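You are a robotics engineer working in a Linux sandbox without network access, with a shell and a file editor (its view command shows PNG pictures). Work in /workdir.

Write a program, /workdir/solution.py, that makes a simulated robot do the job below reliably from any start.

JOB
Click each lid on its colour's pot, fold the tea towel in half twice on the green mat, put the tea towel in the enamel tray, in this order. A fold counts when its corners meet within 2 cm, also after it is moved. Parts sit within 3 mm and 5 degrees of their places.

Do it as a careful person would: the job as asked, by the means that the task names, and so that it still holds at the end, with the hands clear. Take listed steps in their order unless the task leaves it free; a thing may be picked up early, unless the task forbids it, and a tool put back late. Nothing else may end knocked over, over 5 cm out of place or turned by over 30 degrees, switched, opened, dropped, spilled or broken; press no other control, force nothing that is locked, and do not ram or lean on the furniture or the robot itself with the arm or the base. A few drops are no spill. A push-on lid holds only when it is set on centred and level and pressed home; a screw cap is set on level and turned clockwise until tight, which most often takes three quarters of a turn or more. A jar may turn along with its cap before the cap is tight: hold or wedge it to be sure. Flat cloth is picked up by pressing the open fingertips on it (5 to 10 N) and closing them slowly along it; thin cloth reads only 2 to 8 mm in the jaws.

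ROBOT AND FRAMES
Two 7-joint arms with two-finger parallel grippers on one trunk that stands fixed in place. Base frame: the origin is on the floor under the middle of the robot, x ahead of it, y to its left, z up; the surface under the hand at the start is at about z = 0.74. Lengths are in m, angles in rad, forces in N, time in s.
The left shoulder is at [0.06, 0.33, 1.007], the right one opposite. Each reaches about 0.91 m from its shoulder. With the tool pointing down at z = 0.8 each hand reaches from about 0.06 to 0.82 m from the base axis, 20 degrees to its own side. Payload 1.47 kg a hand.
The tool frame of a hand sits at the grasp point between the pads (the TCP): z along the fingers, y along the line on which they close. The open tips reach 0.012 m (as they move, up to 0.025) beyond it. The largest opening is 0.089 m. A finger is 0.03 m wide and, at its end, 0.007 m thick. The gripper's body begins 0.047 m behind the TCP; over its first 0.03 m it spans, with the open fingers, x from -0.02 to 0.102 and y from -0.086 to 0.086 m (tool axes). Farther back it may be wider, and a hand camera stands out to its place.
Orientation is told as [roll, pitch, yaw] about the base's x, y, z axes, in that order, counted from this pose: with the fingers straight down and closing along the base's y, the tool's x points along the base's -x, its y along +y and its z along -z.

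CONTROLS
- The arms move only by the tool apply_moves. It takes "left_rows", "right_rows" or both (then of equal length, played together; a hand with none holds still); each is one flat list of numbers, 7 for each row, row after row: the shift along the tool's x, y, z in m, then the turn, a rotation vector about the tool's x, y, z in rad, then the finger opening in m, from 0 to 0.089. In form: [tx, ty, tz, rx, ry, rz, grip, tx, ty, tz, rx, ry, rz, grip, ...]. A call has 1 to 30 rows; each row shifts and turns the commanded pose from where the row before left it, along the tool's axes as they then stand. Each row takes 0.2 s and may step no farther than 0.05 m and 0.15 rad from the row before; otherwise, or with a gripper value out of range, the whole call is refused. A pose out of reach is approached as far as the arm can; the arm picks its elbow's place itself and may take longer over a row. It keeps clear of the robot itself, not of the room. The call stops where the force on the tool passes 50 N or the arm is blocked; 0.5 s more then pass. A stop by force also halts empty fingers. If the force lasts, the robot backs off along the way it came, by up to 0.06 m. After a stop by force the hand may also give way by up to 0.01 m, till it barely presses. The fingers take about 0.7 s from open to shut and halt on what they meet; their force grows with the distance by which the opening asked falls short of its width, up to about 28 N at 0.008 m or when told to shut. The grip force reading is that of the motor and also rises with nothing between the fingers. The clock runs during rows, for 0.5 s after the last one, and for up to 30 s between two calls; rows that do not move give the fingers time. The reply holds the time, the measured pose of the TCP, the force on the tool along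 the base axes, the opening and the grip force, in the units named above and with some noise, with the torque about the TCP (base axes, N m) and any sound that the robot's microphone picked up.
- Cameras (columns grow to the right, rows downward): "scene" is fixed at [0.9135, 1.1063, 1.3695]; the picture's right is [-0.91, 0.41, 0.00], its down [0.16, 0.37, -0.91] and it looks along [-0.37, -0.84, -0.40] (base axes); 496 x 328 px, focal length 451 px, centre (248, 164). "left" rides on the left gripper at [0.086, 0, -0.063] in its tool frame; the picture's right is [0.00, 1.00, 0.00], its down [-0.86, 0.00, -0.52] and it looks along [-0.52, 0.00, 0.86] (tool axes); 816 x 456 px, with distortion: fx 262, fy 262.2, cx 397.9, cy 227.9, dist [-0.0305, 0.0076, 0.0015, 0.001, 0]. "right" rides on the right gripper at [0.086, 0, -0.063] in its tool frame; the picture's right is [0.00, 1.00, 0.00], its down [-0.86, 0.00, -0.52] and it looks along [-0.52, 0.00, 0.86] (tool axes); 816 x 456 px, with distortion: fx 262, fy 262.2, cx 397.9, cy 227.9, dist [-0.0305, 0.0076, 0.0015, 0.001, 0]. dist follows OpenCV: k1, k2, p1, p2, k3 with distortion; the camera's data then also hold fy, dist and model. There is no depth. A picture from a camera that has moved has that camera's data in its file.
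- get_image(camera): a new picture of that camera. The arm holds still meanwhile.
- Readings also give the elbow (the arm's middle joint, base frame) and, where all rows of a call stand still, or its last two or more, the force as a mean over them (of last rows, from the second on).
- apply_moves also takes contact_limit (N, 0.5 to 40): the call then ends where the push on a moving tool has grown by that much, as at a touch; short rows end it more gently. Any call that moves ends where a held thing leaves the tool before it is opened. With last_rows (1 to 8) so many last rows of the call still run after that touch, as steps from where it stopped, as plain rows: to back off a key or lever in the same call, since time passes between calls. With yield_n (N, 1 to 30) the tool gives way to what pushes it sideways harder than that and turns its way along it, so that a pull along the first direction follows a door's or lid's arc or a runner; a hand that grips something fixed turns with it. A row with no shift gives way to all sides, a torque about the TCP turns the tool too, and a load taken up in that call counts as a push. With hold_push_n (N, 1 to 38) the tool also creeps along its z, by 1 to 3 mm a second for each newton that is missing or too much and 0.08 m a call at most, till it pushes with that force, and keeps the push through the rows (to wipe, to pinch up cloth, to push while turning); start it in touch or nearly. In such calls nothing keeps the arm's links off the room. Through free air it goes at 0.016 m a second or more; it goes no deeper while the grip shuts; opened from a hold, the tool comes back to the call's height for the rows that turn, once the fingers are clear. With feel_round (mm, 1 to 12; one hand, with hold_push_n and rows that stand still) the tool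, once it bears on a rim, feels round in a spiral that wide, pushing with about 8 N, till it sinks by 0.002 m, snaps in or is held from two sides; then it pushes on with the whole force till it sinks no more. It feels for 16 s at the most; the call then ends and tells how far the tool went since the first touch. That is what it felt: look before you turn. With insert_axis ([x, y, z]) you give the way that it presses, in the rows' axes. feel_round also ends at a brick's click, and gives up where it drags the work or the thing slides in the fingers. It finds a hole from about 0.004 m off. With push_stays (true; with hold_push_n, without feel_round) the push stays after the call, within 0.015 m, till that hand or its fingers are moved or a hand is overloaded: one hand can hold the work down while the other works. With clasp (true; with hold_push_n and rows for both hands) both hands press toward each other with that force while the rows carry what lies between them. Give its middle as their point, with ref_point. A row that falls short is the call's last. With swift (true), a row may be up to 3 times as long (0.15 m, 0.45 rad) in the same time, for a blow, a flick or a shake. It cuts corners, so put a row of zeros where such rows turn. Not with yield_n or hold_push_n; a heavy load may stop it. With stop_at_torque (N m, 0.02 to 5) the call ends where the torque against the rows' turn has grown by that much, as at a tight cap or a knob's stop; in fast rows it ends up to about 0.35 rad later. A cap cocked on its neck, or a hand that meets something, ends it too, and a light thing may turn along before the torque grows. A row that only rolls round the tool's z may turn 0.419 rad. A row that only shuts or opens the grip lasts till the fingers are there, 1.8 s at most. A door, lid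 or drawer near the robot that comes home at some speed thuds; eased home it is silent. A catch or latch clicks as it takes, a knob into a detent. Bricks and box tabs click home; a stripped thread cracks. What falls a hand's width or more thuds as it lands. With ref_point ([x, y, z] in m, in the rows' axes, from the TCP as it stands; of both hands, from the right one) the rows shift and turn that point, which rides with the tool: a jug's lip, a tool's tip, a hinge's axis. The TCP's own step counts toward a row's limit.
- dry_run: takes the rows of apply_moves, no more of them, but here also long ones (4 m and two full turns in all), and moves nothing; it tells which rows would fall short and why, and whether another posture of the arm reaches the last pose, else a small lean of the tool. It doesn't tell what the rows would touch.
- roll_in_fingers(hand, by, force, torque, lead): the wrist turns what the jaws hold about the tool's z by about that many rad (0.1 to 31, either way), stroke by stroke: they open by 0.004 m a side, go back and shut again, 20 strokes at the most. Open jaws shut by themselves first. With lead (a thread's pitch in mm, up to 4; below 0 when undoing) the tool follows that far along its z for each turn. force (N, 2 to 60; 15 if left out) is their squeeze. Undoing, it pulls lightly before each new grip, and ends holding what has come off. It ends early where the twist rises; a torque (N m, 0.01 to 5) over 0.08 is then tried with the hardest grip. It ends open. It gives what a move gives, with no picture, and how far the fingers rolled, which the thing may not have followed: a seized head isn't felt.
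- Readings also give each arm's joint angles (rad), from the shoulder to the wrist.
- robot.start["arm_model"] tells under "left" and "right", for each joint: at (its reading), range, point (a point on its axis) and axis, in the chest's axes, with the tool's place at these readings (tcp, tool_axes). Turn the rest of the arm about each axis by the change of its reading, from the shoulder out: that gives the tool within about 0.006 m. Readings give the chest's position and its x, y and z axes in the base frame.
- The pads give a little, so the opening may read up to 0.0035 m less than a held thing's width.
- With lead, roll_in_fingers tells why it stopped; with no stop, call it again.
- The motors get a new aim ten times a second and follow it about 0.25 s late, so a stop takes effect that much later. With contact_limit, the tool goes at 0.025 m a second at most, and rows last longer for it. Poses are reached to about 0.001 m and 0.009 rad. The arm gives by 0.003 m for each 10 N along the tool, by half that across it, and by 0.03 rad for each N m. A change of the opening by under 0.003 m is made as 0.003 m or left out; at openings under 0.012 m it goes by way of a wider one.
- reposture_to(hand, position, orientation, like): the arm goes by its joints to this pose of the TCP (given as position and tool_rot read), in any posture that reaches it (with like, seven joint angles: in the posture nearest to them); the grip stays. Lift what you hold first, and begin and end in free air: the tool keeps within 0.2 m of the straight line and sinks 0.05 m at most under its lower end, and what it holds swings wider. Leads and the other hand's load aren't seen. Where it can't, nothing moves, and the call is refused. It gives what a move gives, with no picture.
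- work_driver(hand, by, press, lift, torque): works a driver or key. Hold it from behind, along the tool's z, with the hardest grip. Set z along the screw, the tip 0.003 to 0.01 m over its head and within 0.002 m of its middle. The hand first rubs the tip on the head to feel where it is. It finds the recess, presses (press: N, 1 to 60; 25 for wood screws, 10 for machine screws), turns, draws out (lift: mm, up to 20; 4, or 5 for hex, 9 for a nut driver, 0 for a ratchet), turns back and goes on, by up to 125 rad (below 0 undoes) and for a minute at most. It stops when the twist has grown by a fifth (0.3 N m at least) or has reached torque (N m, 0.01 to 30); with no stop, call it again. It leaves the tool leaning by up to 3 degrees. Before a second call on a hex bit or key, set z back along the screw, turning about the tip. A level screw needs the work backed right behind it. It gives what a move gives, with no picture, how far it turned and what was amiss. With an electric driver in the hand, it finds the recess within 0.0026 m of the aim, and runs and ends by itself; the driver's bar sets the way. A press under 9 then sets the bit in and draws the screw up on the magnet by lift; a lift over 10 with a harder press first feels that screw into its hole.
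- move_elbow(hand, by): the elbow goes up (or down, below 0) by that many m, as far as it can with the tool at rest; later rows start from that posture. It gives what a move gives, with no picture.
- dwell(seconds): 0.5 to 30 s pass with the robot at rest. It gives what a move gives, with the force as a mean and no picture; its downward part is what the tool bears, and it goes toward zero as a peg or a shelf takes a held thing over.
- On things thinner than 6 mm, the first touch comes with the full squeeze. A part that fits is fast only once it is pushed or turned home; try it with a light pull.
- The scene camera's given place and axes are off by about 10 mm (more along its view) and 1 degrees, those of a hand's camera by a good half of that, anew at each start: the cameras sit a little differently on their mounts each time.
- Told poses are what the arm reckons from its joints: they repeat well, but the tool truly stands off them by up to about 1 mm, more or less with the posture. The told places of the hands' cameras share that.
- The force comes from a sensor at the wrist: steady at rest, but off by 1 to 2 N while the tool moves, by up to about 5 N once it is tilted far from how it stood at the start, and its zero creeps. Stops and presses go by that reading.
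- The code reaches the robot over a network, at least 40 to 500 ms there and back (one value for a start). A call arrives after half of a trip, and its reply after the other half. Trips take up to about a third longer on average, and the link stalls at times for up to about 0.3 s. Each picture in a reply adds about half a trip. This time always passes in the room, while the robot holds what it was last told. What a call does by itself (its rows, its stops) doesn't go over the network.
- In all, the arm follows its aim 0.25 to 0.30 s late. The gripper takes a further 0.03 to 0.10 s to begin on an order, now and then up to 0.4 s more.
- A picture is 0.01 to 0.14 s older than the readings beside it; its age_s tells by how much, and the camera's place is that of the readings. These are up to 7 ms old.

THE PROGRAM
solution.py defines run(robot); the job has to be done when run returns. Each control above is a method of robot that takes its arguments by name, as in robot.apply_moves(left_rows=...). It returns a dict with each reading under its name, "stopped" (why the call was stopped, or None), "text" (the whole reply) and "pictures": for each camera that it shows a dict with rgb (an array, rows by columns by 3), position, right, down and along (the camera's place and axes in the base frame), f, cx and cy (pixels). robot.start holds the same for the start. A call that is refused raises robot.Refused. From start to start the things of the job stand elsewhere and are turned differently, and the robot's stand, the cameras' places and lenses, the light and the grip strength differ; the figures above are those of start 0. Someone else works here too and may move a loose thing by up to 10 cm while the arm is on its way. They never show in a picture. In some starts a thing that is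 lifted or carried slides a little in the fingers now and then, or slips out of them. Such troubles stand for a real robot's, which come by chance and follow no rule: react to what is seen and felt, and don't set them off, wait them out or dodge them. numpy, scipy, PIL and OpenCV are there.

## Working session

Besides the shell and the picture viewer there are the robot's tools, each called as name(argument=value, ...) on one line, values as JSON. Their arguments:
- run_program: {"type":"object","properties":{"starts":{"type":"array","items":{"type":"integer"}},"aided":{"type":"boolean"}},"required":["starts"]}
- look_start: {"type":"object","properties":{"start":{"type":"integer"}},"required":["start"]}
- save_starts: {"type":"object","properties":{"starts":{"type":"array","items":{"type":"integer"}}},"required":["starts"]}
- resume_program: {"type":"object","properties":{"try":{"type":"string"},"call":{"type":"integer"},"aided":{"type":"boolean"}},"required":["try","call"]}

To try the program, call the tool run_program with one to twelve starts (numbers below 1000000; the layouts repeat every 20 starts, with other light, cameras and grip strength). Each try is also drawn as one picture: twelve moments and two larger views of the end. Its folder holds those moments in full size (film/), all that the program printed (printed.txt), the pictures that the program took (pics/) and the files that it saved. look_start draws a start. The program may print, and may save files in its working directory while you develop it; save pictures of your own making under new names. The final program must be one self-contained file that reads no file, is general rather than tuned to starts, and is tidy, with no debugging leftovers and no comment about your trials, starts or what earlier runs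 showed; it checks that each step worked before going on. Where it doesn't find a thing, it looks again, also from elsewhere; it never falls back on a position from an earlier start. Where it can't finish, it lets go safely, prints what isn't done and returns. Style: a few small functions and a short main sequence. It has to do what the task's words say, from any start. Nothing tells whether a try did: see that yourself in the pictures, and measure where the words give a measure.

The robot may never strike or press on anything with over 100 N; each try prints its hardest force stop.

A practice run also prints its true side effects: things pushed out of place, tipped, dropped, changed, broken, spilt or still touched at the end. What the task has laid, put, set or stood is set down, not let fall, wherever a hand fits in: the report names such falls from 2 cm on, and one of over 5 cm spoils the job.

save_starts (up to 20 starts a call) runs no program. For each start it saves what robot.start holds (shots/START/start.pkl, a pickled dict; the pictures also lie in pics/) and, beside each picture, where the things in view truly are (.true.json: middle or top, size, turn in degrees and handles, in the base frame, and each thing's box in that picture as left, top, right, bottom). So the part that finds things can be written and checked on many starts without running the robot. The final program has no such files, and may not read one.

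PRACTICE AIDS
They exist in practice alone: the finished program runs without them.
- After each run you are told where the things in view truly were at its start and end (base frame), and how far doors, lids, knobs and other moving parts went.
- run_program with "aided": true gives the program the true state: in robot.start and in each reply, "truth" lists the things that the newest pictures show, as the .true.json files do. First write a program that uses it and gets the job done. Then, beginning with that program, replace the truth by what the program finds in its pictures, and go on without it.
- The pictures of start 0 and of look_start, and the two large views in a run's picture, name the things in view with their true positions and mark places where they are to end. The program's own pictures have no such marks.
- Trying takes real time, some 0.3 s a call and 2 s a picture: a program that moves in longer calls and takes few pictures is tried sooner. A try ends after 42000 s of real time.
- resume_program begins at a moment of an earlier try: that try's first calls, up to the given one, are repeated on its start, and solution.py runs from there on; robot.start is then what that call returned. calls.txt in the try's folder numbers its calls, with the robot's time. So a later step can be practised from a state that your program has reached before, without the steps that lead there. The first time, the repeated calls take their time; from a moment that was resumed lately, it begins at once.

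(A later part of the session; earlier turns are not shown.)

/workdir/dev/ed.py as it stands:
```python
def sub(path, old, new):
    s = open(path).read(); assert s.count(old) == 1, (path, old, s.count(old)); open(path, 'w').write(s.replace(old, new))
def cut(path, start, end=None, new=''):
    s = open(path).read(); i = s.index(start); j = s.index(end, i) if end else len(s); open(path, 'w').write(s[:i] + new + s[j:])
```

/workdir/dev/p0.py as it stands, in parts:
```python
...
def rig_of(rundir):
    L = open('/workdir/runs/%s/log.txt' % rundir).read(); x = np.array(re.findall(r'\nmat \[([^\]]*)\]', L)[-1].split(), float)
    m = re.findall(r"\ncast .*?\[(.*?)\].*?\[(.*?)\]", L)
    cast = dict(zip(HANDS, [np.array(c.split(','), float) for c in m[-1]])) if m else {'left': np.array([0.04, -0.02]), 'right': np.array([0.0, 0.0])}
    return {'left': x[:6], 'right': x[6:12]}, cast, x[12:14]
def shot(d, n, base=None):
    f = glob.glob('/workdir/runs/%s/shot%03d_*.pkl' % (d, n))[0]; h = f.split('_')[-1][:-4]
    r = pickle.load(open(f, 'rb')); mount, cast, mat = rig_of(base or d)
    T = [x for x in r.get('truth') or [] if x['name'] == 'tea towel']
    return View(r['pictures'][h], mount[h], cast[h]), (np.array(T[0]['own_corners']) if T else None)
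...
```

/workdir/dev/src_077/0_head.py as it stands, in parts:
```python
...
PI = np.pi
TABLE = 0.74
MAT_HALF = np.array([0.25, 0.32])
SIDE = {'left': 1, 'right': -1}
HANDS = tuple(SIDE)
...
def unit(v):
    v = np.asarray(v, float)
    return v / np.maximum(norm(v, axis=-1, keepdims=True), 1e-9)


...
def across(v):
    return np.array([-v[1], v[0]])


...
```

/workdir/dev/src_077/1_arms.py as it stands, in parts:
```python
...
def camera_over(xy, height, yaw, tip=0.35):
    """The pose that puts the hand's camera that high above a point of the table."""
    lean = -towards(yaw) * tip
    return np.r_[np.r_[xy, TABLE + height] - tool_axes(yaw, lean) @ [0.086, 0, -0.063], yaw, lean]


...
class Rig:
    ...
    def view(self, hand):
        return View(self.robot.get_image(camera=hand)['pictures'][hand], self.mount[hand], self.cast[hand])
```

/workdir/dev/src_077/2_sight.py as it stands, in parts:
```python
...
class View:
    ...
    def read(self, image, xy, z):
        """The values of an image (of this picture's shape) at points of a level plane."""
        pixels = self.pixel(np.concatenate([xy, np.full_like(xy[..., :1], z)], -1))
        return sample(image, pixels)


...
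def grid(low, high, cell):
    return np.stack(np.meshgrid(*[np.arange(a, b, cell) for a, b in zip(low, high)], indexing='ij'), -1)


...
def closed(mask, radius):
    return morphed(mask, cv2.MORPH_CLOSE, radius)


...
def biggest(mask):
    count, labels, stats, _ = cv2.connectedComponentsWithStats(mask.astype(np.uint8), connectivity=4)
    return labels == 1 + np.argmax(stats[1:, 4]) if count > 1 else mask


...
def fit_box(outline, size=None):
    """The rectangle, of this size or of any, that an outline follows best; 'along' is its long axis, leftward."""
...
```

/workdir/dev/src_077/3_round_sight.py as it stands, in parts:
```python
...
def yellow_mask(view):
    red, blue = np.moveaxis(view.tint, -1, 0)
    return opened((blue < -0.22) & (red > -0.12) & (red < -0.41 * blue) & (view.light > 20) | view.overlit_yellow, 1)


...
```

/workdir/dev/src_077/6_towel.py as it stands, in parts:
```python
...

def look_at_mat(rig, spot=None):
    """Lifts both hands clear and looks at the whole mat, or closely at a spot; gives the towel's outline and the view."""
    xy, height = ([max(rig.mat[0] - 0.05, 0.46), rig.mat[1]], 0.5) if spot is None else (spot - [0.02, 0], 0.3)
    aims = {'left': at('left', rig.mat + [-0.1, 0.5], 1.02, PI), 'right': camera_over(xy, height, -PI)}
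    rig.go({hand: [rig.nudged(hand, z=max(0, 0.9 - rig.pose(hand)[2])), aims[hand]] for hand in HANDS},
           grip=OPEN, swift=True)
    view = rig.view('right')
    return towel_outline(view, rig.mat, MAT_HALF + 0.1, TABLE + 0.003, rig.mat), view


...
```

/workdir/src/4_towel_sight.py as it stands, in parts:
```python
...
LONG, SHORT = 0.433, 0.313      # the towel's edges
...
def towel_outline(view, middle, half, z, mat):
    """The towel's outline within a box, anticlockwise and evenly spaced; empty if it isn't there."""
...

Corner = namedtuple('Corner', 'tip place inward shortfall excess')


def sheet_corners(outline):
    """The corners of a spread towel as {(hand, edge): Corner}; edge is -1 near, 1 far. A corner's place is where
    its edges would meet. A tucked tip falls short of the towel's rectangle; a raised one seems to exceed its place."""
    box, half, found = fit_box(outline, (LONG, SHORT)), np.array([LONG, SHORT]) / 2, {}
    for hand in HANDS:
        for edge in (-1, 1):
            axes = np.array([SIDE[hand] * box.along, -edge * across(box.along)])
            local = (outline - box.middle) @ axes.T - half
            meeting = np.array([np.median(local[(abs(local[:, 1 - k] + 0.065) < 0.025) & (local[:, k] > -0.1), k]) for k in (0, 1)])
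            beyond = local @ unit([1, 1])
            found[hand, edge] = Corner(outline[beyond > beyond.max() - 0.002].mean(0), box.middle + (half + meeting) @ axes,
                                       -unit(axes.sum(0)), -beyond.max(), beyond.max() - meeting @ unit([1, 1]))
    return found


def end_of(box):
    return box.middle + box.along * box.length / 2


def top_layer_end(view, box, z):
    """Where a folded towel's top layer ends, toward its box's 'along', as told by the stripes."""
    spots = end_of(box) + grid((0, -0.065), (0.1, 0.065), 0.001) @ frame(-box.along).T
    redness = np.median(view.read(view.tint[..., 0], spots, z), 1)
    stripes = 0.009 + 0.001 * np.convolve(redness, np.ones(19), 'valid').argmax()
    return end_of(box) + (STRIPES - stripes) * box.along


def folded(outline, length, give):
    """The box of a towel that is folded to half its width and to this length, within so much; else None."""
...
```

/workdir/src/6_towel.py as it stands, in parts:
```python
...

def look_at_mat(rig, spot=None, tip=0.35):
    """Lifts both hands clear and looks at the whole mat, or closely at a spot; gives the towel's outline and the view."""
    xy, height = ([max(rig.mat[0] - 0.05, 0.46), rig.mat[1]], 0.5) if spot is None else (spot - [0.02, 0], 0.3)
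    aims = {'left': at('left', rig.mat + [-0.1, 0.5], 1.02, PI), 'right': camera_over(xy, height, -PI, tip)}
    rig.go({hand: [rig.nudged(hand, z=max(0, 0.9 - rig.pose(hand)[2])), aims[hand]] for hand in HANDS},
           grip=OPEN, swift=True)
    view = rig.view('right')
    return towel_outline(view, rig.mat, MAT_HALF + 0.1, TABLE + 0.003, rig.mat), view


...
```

View /workdir/dev/v.png

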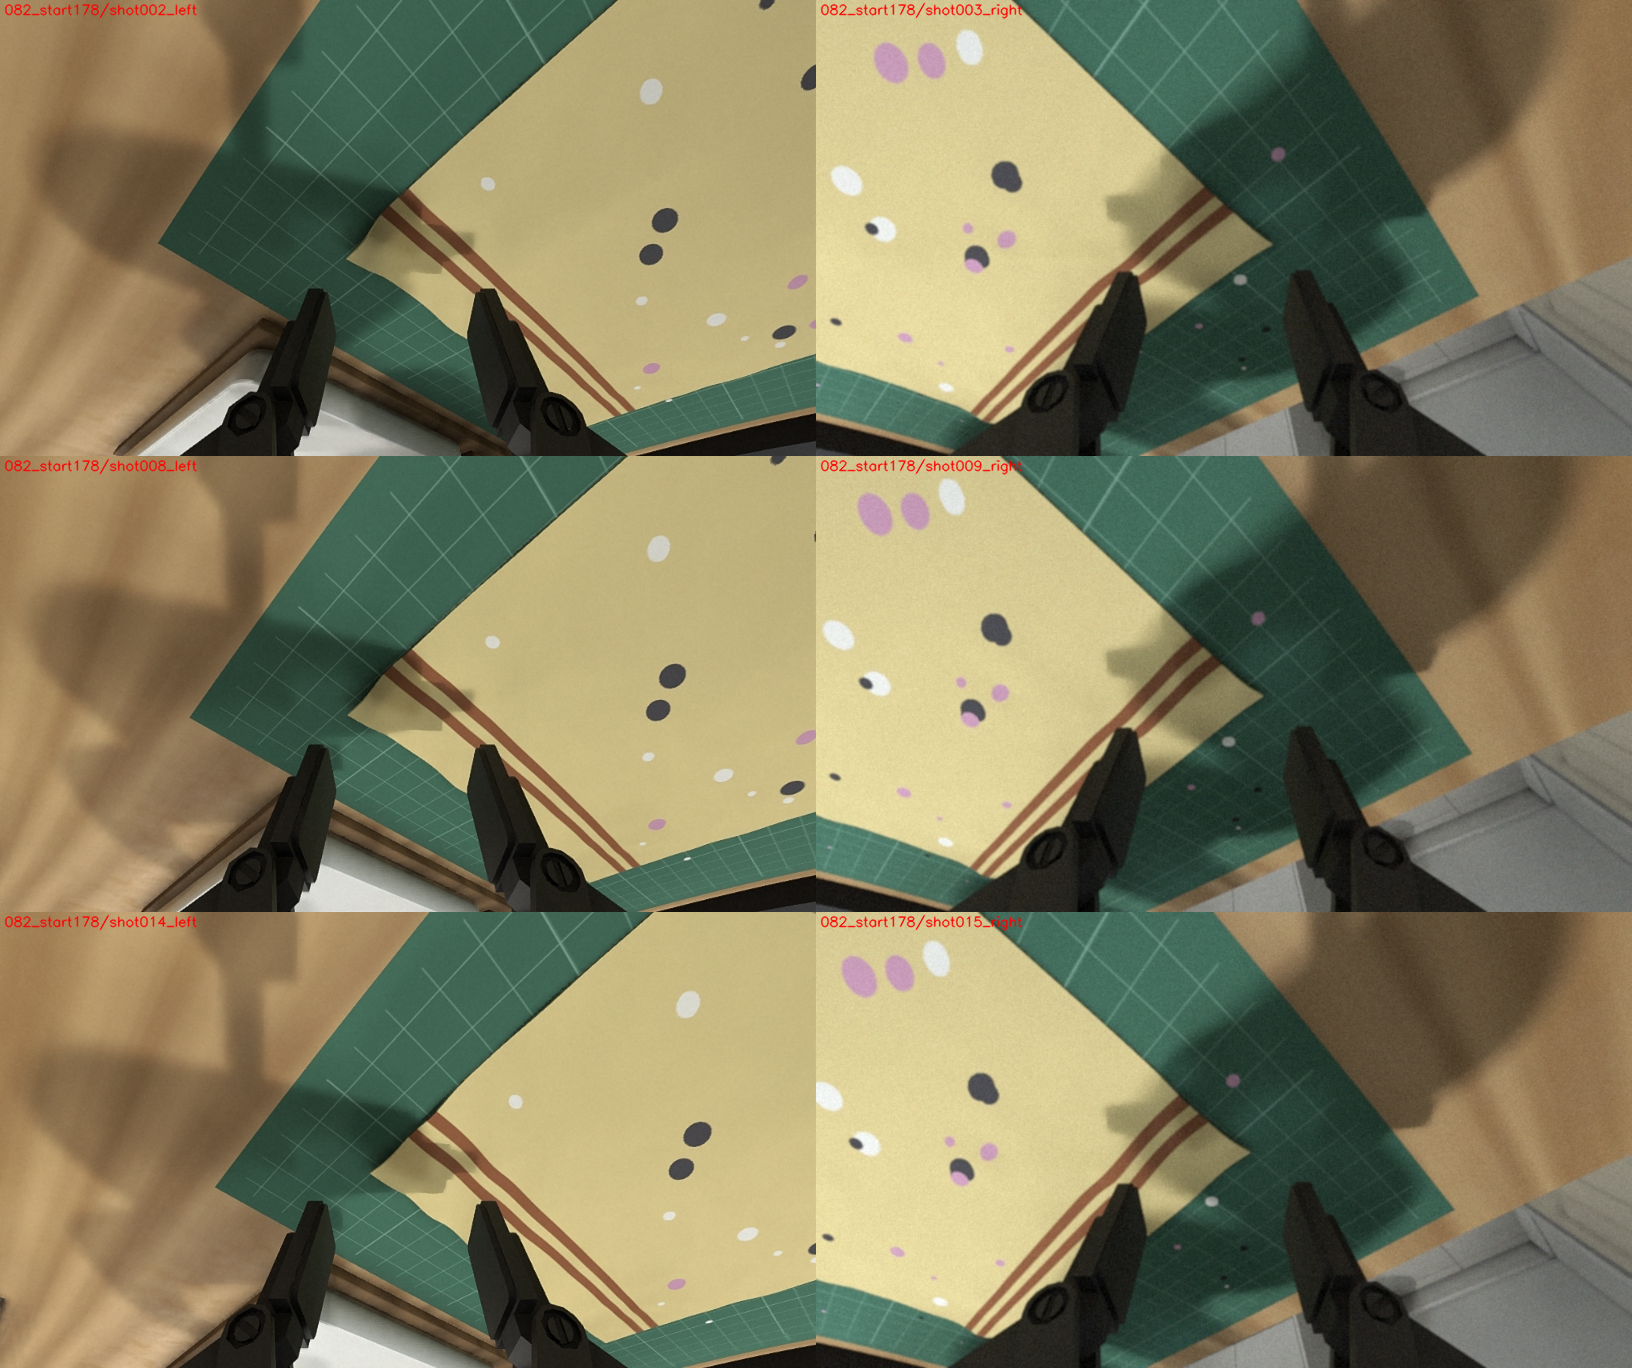

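```bash
cd /workdir; cat > /tmp/e4.py <<'EOF'
import sys; sys.path.insert(0,'/workdir/dev')
from ed import *
f='src/4_towel_sight.py'
cut(f, "Corner = namedtuple(", "def end_of(box):", '''def sheet_corners(outline):
    """The corners of a spread towel as {(hand, edge): (tip, inward, shortfall)}; edge is -1 near, 1 far.
    The shortfall is how far the tip stays inside the rectangle that the towel's edges mark."""
    box, found = fit_box(outline, (LONG, SHORT)), {}
    for hand in HANDS:
        for edge in (-1, 1):
            sideways, forward = SIDE[hand] * box.along, -edge * across(box.along)
            outward = unit(sideways + forward)
            beyond = (outline - box.middle - sideways * LONG / 2 - forward * SHORT / 2) @ outward
            found[hand, edge] = outline[beyond > beyond.max() - 0.002].mean(0), -outward, -beyond.max()
    return found


def corner_close_up(view, near, inward):
    """A corner seen from close beside it: where its edges would meet, and how high its tip stands."""
    sideways = across(inward)
    edges = unit([inward + sideways, inward - sideways])
    spots = grid((-0.03, -0.03), (0.065, 0.065), 0.0005)
    cloth = spots[biggest(closed(view.read(yellow_mask(view), near + spots @ edges, TABLE + 0.002) > 0.5, 10))]
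    beside = [cloth[(cloth[:, 1 - k] > 0.04) & (cloth[:, k] < 0.025), k] for k in (0, 1)]
    if min(map(len, beside)) < 200:
        return near, 0
    place = near + [np.percentile(band, 4) - 0.001 for band in beside] @ edges
    tip = near + cloth[cloth.sum(1) < cloth.sum(1).min() + 0.001].mean(0) @ edges
    return place, (view.place[2] - TABLE) * ((tip - place) @ sideways) / ((tip - view.place[:2]) @ sideways)


''')
f='src/6_towel.py'
sub(f, "def look_at_mat(rig, spot=None, tip=0.35):", "def look_at_mat(rig, spot=None):")
sub(f, "camera_over(xy, height, -PI, tip)}", "camera_over(xy, height, -PI)}")
EOF
python3 /tmp/e4.py; cat dev/l0.py
cat > /tmp/t.py <<'EOF'
exec(open('/workdir/dev/p0.py').read())
for k in range(5):
    v,C=shot('082_start178',1+3*k,'077_start178'); mat=rig_of('077_start178')[2]
    cs=sheet_corners(towel_outline(v,mat,MAT_HALF+0.1,TABLE+0.003,mat))
    for j,(h,i) in enumerate((('left',3),('right',2))):
        v,C=shot('082_start178',2+3*k+j,'077_start178'); p,z=corner_close_up(v,*cs[h,1][:2]); inw=cs[h,1][1]
        print(h,'place-tip along inward %.1f side %.1f lift %.1f true %.0f'%(1e3*(p-C[i,:2])@inw,1e3*(p-C[i,:2])@across(inw),1e3*z,1e3*(C[i,2]-TABLE)))
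EOF
python3 /tmp/t.py
```

```text
import sys,glob,pickle,time,os; sys.path.insert(0,'/workdir/dev')
import numpy as np
for f in sorted(glob.glob('/workdir/src/[0-7]_*.py')): exec(compile(open(f).read(),f,'exec'))
np.set_printoptions(precision=2,suppress=True,linewidth=220,sign=' ')
class R0:
    def __init__(s,st): s.start=st
def load(d,n,ncal):
    s=int(d.split('start')[1]); st=pickle.load(open(f'/workdir/shots/{s}/start.pkl','rb'))
    rig=Rig(R0(st)); V=[(h,st['pictures'][h]) for h in HANDS]; TT=[]
    for f in sorted(glob.glob(f'/workdir/runs/{d}/shot*.pkl'))[:n]:
        r=pickle.load(open(f,'rb')); h=f.split('_')[-1][:-4]
        if h=='scene': continue
        V.append((h,r['pictures'][h])); TT+=r['truth']
    cf=f'/tmp/cal_{d}_{ncal}.pkl'
    if os.path.exists(cf): rig.mount,rig.cast,rig.mat=pickle.load(open(cf,'rb'))
    else:
        calibrate(rig,[(h,View(p,np.zeros(6),0)) for h,p in V[:ncal+2]]); pickle.dump((rig.mount,rig.cast,rig.mat),open(cf,'wb'))
    V=[(h,View(p,rig.mount[h],rig.cast[h])) for h,p in V]
    mat=np.array([t for t in TT if t['name']=='green mat'][0]['top'])
    L={tuple(t['centre']):t['tilt'] for t in TT if t['name']=='pot lid'}
    L=dict(zip(('pink','black','green','red','white'),sorted(L.items(),key=lambda a:a[0][1])))
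    P={c:mat[:2]+[-0.115,0.49+k*0.056] for c,k in zip(('pink','black','green','red','white'),(0,2,-1,-2,1))}
    return rig,V,mat,L,P
left place-tip along inward -3.3 side -0.3 lift 10.0 true 12
right place-tip along inward 0.9 side 0.5 lift 1.6 true 2
left place-tip along inward -0.7 side -1.1 lift 7.0 true 10
right place-tip along inward 0.9 side -0.4 lift 2.2 true 2
left place-tip along inward -1.0 side -1.0 lift 8.2 true 10
right place-tip along inward -0.1 side 3.1 lift -1.7 true 3
left place-tip along inward -2.5 side -1.0 lift 4.3 true 7
right place-tip along inward -0.4 side 1.6 lift 1.0 true 2
left place-tip along inward -2.7 side -1.1 lift 4.0 true 6
right place-tip along inward -1.6 side 3.3 lift -1.9 true 3
```

```bash
cd /workdir; wc -l src/*; cat src/0_*.py src/1_*.py
```

```text
   47 src/0_head.py
  132 src/1_arms.py
  166 src/2_sight.py
  115 src/3_round_sight.py
  162 src/4_towel_sight.py
  171 src/5_lids.py
  211 src/6_towel.py
  202 src/7_folding.py
   14 src/8_main.py
 1220 total
"""Clicks the lids on their pots, folds the tea towel twice on the mat and lays it in the tray."""
from collections import namedtuple

import cv2
import numpy as np
from numpy.linalg import norm
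from scipy.optimize import least_squares, linear_sum_assignment
from scipy.spatial.transform import Rotation as Rot

PI = np.pi
TABLE = 0.74
MAT_HALF = np.array([0.25, 0.32])
SIDE = {'left': 1, 'right': -1}
HANDS = tuple(SIDE)
OPEN = 0.089
LEFTWARD = np.array([0.0, 1.0])


class Unfinished(Exception):
    """A step that could not be done."""


def unit(v):
    v = np.asarray(v, float)
    return v / np.maximum(norm(v, axis=-1, keepdims=True), 1e-9)


def heading(v):
    return np.arctan2(v[1], v[0])


def towards(angle):
    return np.array([np.cos(angle), np.sin(angle)])


def across(v):
    return np.array([-v[1], v[0]])


def frame(along):
    return np.c_[along, across(along)]


def bell(error, width):
    return np.exp(-(error / width) ** 2)


# ---------------------------------------------------------------- arms
# A pose is [x, y, z, yaw, lean x, lean y]; the lean swings the fingertips out from straight down.

def tool_axes(yaw, lean):
    turn = Rot.from_rotvec([lean[1], -lean[0], 0]) * Rot.from_rotvec([0, 0, yaw])
    return turn.as_matrix() @ np.diag([-1.0, 1.0, -1.0])


def from_shoulder(hand, xy):
    return np.asarray(xy[:2]) - [0.06, 0.33 * SIDE[hand]]


def needed_lean(hand, xy, z, way=None):
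    """The least lean, outward or else along the line 'way', with which the hand reaches this point."""
    out = from_shoulder(hand, xy)
    way = unit(out) if way is None or abs(way @ unit(out)) < 0.4 else way * np.sign(way @ out)
    for lean in np.arange(0, 1.5, 0.02):
        axis = np.r_[way * np.sin(lean), -np.cos(lean)]
        wrist = np.r_[out, z - 1.007] - 0.247 * axis
        if np.hypot(norm(np.cross(wrist, axis)) - 0.076, wrist @ axis) < 0.635:
            break
    return way * lean


def at(hand, xy, z, yaw, lean=None):
    """The pose whose fingertips stand where those of an upright tool at (xy, z) would."""
    lean = needed_lean(hand, xy, z) if lean is None else lean
    return np.r_[np.r_[xy[:2], z] - 0.024 * (tool_axes(yaw, lean)[:, 2] + [0, 0, 1]), yaw, lean]


def touching(hand, xy, z, yaw, onward=(0, 0)):
    """Like 'at', but with both fingertips level and their lowest edges on the spot, even farther onward."""
    lean = needed_lean(hand, xy + onward, z, towards(yaw))
    edge = 0.015 * lean / max(norm(lean), 0.1)
    return at(hand, xy + edge, z + 0.015 * np.sin(norm(lean)), yaw, lean)


def fingertips(point, yaw, lean, gap=0.005):
    """The pose that has the middle between the fingertips at this point."""
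    return np.r_[point - (0.024 - 0.0115 * (gap / 0.085) ** 3) * tool_axes(yaw, lean)[:, 2], yaw, lean]


def camera_over(xy, height, yaw, tip=0.35):
    """The pose that puts the hand's camera that high above a point of the table."""
    lean = -towards(yaw) * tip
    return np.r_[np.r_[xy, TABLE + height] - tool_axes(yaw, lean) @ [0.086, 0, -0.063], yaw, lean]


def parked(hand):
    return at(hand, (0.35, 0.47 * SIDE[hand]), 1.05, SIDE[hand] * PI)


def yaw_closing_along(hand, angle, xy, later_turn=0.0):
    """The yaw that closes the jaws along this angle and leaves the wrist most room."""
    easiest = heading(from_shoulder(hand, xy)) / 2 + SIDE[hand] * PI - later_turn / 2
    return easiest + (angle - easiest) % PI - PI / 2


def row(a, b, grip):
    first, second = tool_axes(a[3], a[4:]), tool_axes(b[3], b[4:])
    return [*(first.T @ (b[:3] - a[:3])), *Rot.from_matrix(first.T @ second).as_rotvec(), grip]


class Rig:
    """The robot, its latest readings and what is known of the cameras and the table."""

    def __init__(self, robot):
        self.robot, self.last = robot, robot.start
        self.grip = {hand: OPEN for hand in HANDS}
        self.mount = {hand: np.zeros(6) for hand in HANDS}
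        self.cast = {hand: np.zeros(2) for hand in HANDS}
        self.mat = None         # its middle
        self.edge = None        # the y of the table's right edge
        self.snaps = 0          # how many the microphone has picked up
        self.free_edge = -1     # the towel's edge that was laid down first: -1 near, 1 far

    def pose(self, hand):
        turn = Rot.from_euler('xyz', self.last[hand + '_tool_rot'])
        place, along = self.last[hand + '_position'], turn.apply([0, 0, -1])
        lean = unit(along[:2]) * np.arctan2(norm(along[:2]), -along[2])
        yaw = heading((Rot.from_rotvec([-lean[1], lean[0], 0]) * turn).apply([1, 0, 0]))
        wrist = heading(from_shoulder(hand, place)) + SIDE[hand] * (PI + self.last[hand + '_joint angles'][6])
        return np.r_[place, yaw + 2 * PI * np.round((wrist - yaw) / (2 * PI)), lean]

    def nudged(self, hand, x=0.0, y=0.0, z=0.0):
        """The pose that has the fingertips so far from where they are."""
        pose = self.pose(hand)
        place = pose[:3] + 0.024 * (tool_axes(pose[3], pose[4:])[:, 2] + [0, 0, 1]) + [x, y, z]
        return at(hand, place, place[2], pose[3])

    def gap(self, hand):
        return self.last[hand + '_finger_gap']

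    def holds(self, *hands):
        return all(self.grip[hand] < 0.01 and 0.0004 < self.gap(hand) < 0.018 for hand in hands)

    def play(self, rows, **options):
        """Plays rows for one or both hands; tells whether all of them ran."""
        for k in range(0, max(map(len, rows.values())), 30):
            flat = {hand + '_rows': np.ravel(rows[hand][k:k + 30]).tolist() for hand in rows}
            self.last = self.robot.apply_moves(**flat, **options)
            self.snaps += 'snap' in self.last['text'].partition('heard:')[2]
            if self.last['stopped'] or 'out of reach' in self.last['text']:
                return False
        return True

    def go(self, ways, grip=None, step=0.048, swift=False, **options):
        """Moves hands through poses ({hand: [pose, ...]}), in step with each other."""
        stride, turn = (0.12, 0.38) if swift else (step, 0.138)
        if grip is not None:
            self.grip.update(dict.fromkeys(ways, grip))
        paths = {hand: [self.pose(hand)] for hand in ways}
        for aims in zip(*ways.values()):
            legs = [aim - paths[hand][-1] for hand, aim in zip(ways, aims)]
            count = int(max(max(norm(leg[:3]) / stride, norm(leg[3:]) / turn) for leg in legs)) + 1
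            for hand, aim in zip(ways, aims):
                paths[hand] += list(np.linspace(paths[hand][-1], aim, count + 1)[1:])
        rows = {hand: [row(a, b, self.grip[hand]) for a, b in zip(path, path[1:])] for hand, path in paths.items()}
        done = self.play(rows, **options, **({'swift': True} if swift else {}))
        if 'left the tool' in (self.last['stopped'] or '') and swift:     # open fingers came off what they pressed
            passed = np.argmin(sum(norm(np.array(paths[hand]) - self.pose(hand), axis=1) for hand in ways))
            return self.go({hand: path[passed + 1:] or path[-1:] for hand, path in paths.items()}, swift=True)
        return done

    def fingers(self, hands, gaps):
        self.grip.update(dict.fromkeys(hands, gaps[-1]))
        return self.play({hand: [[0] * 6 + [gap] for gap in gaps] for hand in hands})

    def view(self, hand):
        return View(self.robot.get_image(camera=hand)['pictures'][hand], self.mount[hand], self.cast[hand])
```

```bash
cd /workdir; cat src/6_towel.py
```

```text
# ---------------------------------------------------------------- handling the towel

def work_spot(rig):
    """Where the middle of the towel's near edge is laid: on the mat and in reach of both hands."""
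    return max(rig.mat[0] - MAT_HALF[0] + 0.02, 0.37), rig.mat[1] + 0.02


def look_at_mat(rig, spot=None):
    """Lifts both hands clear and looks at the whole mat, or closely at a spot; gives the towel's outline and the view."""
    xy, height = ([max(rig.mat[0] - 0.05, 0.46), rig.mat[1]], 0.5) if spot is None else (spot - [0.02, 0], 0.3)
    aims = {'left': at('left', rig.mat + [-0.1, 0.5], 1.02, PI), 'right': camera_over(xy, height, -PI)}
    rig.go({hand: [rig.nudged(hand, z=max(0, 0.9 - rig.pose(hand)[2])), aims[hand]] for hand in HANDS},
           grip=OPEN, swift=True)
    view = rig.view('right')
    return towel_outline(view, rig.mat, MAT_HALF + 0.1, TABLE + 0.003, rig.mat), view


def squeeze(rig, hands, opening, force):
    """Presses the open fingertips on the cloth and closes them slowly."""
    gaps = [opening, *np.arange(opening, 0.0135, -0.005), 0, 0, 0, 0]
    rig.grip.update(dict.fromkeys(hands, 0))
    rows = [[0.0002 * (-1) ** k, 0, 0, 0, 0, 0, gap] for k, gap in enumerate(gaps)]
    rig.play(dict.fromkeys(hands, rows), hold_push_n=force)


def stroke(rig, outward, openings):
    """Presses the fingertips on the cloth and takes the jaws through these openings: one finger
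    stays, the one on the side {hand: outward} strokes the cloth. Then lifts the hands."""
    gaps = [max(rig.grip[min(outward)], 0.009)] * 3
    for opening in openings:
        gaps += [*np.linspace(gaps[-1], opening, int(abs(opening - gaps[-1]) / 0.0055) + 2)[1:], opening]
    rows, gaps = {}, np.array(gaps)
    for hand, way in outward.items():
        pose = rig.pose(hand)
        path = np.c_[np.outer(gaps / 2, way), -0.0115 * (gaps / 0.085) ** 3] @ tool_axes(pose[3], pose[4:])
        path[1::2, 0] += 0.0002
        rows[hand] = np.c_[np.diff(path, axis=0), np.zeros((len(gaps) - 1, 3)), np.where(gaps < 0.01, 0, gaps)[1:]]
    rig.grip.update(dict.fromkeys(outward, openings[-1]))
    rig.play(rows, hold_push_n=6)
    rig.go({hand: [rig.pose(hand) + [0, 0, 0.04, 0, 0, 0]] for hand in outward})


def come_down(rig, poses, opening):
    rig.go({hand: [at(hand, pose, pose[2] + 0.06, pose[3])] for hand, pose in poses.items()}, grip=opening, swift=True)
    rig.go({hand: [pose] for hand, pose in poses.items()}, step=0.016)


def pinch(rig, spots, opening=0.045, force=7):
    """Pinches up the cloth at {hand: (xy, yaw)}; tells whether every hand got some."""
    come_down(rig, {hand: touching(hand, xy, TABLE + 0.03, yaw) for hand, (xy, yaw) in spots.items()}, opening)
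    squeeze(rig, spots, opening, force)
    return rig.holds(*spots)


def smooth(rig, spots, openings):
    """Strokes corners outward from {(hand, edge): (xy, inward)}, edge by edge; the jaws come down at the first opening."""
    for edge in sorted({edge for _, edge in spots}):
        pair = {hand: spots[hand, edge] for hand in HANDS if (hand, edge) in spots}
        come_down(rig, {hand: touching(hand, xy, TABLE + 0.029, yaw_closing_along(hand, heading(inward), xy), -0.035 * inward)
                        for hand, (xy, inward) in pair.items()}, openings[0])
        stroke(rig, {hand: -inward for hand, (_, inward) in pair.items()}, openings[1:])


def pinch_tips(rig, found, turn):
    """Pinches {hand: tip}, a little deeper after a miss; the wrists keep room for a later turn."""
    for inset in (0.024, 0.033):
        pinch(rig, {hand: (pinch_point(tip, inset), yaw_closing_along(hand, heading(tip.inward), tip.place, turn))
                    for hand, tip in found.items() if not rig.holds(hand)})
        if rig.holds(*found):
            return True
    return False


def let_go(rig, hands, onward=(0, 0)):
    rig.fingers(hands, [0.015, 0.028])
    rig.go({hand: [rig.nudged(hand, *onward, 0.03)] for hand in hands}, step=0.015)


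def put_down(rig):
    """Lowers whatever cloth is still held on to the mat and opens the hands."""
    for hand in HANDS:
        pose = rig.pose(hand)
        if rig.holds(hand) and pose[2] > TABLE + 0.06:
            spot = [work_spot(rig)[0] + 0.1, rig.mat[1] + 0.12 * SIDE[hand]]
            rig.go({hand: [at(hand, spot, pose[2], pose[3]), at(hand, spot, TABLE + 0.045, pose[3])]})
    shut = [hand for hand in HANDS if rig.grip[hand] == 0]
    if shut:
        let_go(rig, shut)


def drag_out(rig, tip):
    """Lifts the towel by one tip, so that it falls open, and trails it along the mat."""
    turn = (PI / 2 - heading(tip.inward) + PI / 2) % PI - PI / 2
    if pinch_tips(rig, {'right': tip}, turn):
        x, y, yaw = work_spot(rig)[0] + 0.1, rig.mat[1], rig.pose('right')[3]
        lift = [rig.nudged('right', z=0.02), at('right', (tip.place + rig.mat) / 2, 1.05, yaw),
                at('right', (x + 0.04, y + 0.23), 1.31, yaw + turn)]
        path = ((x + 0.04, y + 0.23), 1.27), ((x, y - 0.24), 0.8), ((x, y - 0.27), 0.775)
        if rig.go({'right': lift}):
            rig.go({'right': [at('right', spot, z, yaw + turn) for spot, z in path]})
    put_down(rig)


def lay_out(rig, depth, slack, way):
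    """Lifts what both hands hold, draws it taut and lays it on the mat, moving along x that way (1 or -1)."""
    left, right = rig.pose('left'), rig.pose('right')
    span, turn = norm(left[:2] - right[:2]) - 0.012, PI / 2 - heading(left - right)
    yaw = {'left': left[3] + turn, 'right': right[3] + turn}

    def poses(*path):
        return {hand: [at(hand, (x, middle + SIDE[hand] * span / 2), z, yaw[hand]) for x, z in path]
                for hand in HANDS}

    (near, middle), closer = work_spot(rig), 0.006 * unit(left - right)[:2]
    ways = poses((near + 0.05, TABLE + depth + 0.09))
    for hand in HANDS:
        ways[hand][:0] = [rig.nudged(hand, *(-SIDE[hand] * closer), height) for height in (0.015, 0.08)]
    if not rig.go(ways) or not rig.holds(*HANDS):
        return False
    rig.go({'right': [rig.nudged('right', y=-0.09)]}, step=0.005, contact_limit=2)
    span = rig.pose('left')[1] - rig.pose('right')[1] - slack
    if depth > SHORT / 2:     # held by a diagonal, the towel hangs less deep
        depth -= np.interp(span, (0.425, 0.465), (0, 0.08))
    farthest = 0.06 + np.sqrt(0.85 ** 2 - (middle - 0.13) ** 2)
    start, end = (near - 0.11, near + depth) if way > 0 else (min(near + depth + 0.135, farthest), near + 0.025)
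    top = TABLE + depth + 0.035
    path = (start, top + 0.04), (start + 0.01 * way, top), (end - 0.04 * way, TABLE + 0.055), (end, TABLE + 0.034)
    if not rig.holds(*HANDS) or not rig.go(poses(*path)) or not rig.holds(*HANDS):
        return False
    if way > 0 or depth < SHORT / 2:
        let_go(rig, HANDS, (0.025 * way, 0))
    else:
        closing = {hand: across(towards(yaw[hand])) for hand in HANDS}
        stroke(rig, {hand: line * np.sign(line @ [-1, SIDE[hand]]) for hand, line in closing.items()}, [0.055])
    rig.free_edge = -way
    return True


def free_edge(rig, sheet):
    return sheet.near if rig.free_edge < 0 else sheet.far


def lies_flat(rig, outline):
    sheet = as_sheet(outline)
    return (abs(sheet.length - LONG) < 0.015 and sheet.along[1] > 0.9 and sheet.widths.min() > SHORT - 0.035
            and fit_line(free_edge(rig, sheet))[2] < 0.005)


def smoothed(rig, outline):
    """Pulls tucked corners out, and bends raised ones down until they lie flat by themselves;
    gives the towel's outline once all lie square, else None."""
    corners = sheet_corners(outline)
    tucked, raised, unbent = set(corners), set(), set(corners)
    for _ in range(4):
        smooth(rig, {key: (c.tip + 0.028 * c.inward, c.inward) for key, c in corners.items() if key in tucked}, (0.045, 0.085))
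        smooth(rig, {key: (c.place + 0.037 * c.inward, c.inward) for key, c in corners.items() if key in raised},
               (0.014, 0.047, 0.026, 0.06))
        outline, _ = look_at_mat(rig, outline.mean(0) - [0.11, 0], 0.66)
        if not len(outline) or not lies_flat(rig, outline):
            return None
        corners, unbent = sheet_corners(outline), unbent - raised
        tucked = {key for key, c in corners.items() if c.shortfall > 0.009}
        raised = {key for key, c in corners.items() if c.excess > 0.005 or key in unbent} - tucked
        if not tucked | raised:
            return outline
    return None


def fetch(rig):
    """Brings a towel that lies in or beside the tray back to the mat."""
    view = look_down(rig, rig.mat + [0, 0.45], 0.36, PI)
    outline = towel_outline(view, view.place[:2], np.array([0.3, 0.3]), TRAY_FLOOR, rig.mat)
    if not len(outline):
        raise Unfinished('the towel is not in sight')
    xy = outline.mean(0)
    rig.go({'left': [at('left', xy, 0.85, PI)]}, grip=0.06)
    touch_down(rig, xy, TABLE + 0.015, 3)
    squeeze(rig, ['left'], 0.06, 7)
    rig.go({'left': [at('left', xy, 1.1, PI)], 'right': [parked('right')]})
    put_down(rig)


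def spread(rig, tangled):
    """Spreads the towel on the mat and gives its outline; a tangled one is first shaken out."""
    pair, turn_over, in_vain = None, False, 3 * tangled
    for _ in range(30):
        outline, view = look_at_mat(rig)
        found = [tip for tip in tips(outline, view) if (abs(pinch_point(tip) - rig.mat) < MAT_HALF + [0.01, -0.005]).all()]
        if not found:
            fetch(rig)
            continue
        if lies_flat(rig, outline) and not turn_over:
            outline, turn_over = smoothed(rig, outline), True
            if outline is not None:
                return outline
            continue
        in_vain = 0 if area(outline) > 0.095 else in_vain + 1
        pair = None if in_vain > 3 or pair and area(outline) < 0.05 else best_pair(outline, found)
        if pair:
            neat = not in_vain and lies_beyond(outline, pair) and not turn_over
            if pinch_tips(rig, pair, PI / 2 - heading(pair['left'].place - pair['right'].place)):
                lay_out(rig, SHORT - 0.03, 0.01, -1 if neat else 1)
            put_down(rig)
        else:
            drag_out(rig, max(found, key=lambda tip: tip.clean + 2 * norm(tip.place - outline.mean(0))
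                              - 20 * max(norm(from_shoulder('right', pinch_point(tip))) - 0.71, 0)))
            in_vain = 0
        turn_over = False
    raise Unfinished('the towel could not be spread out')
```

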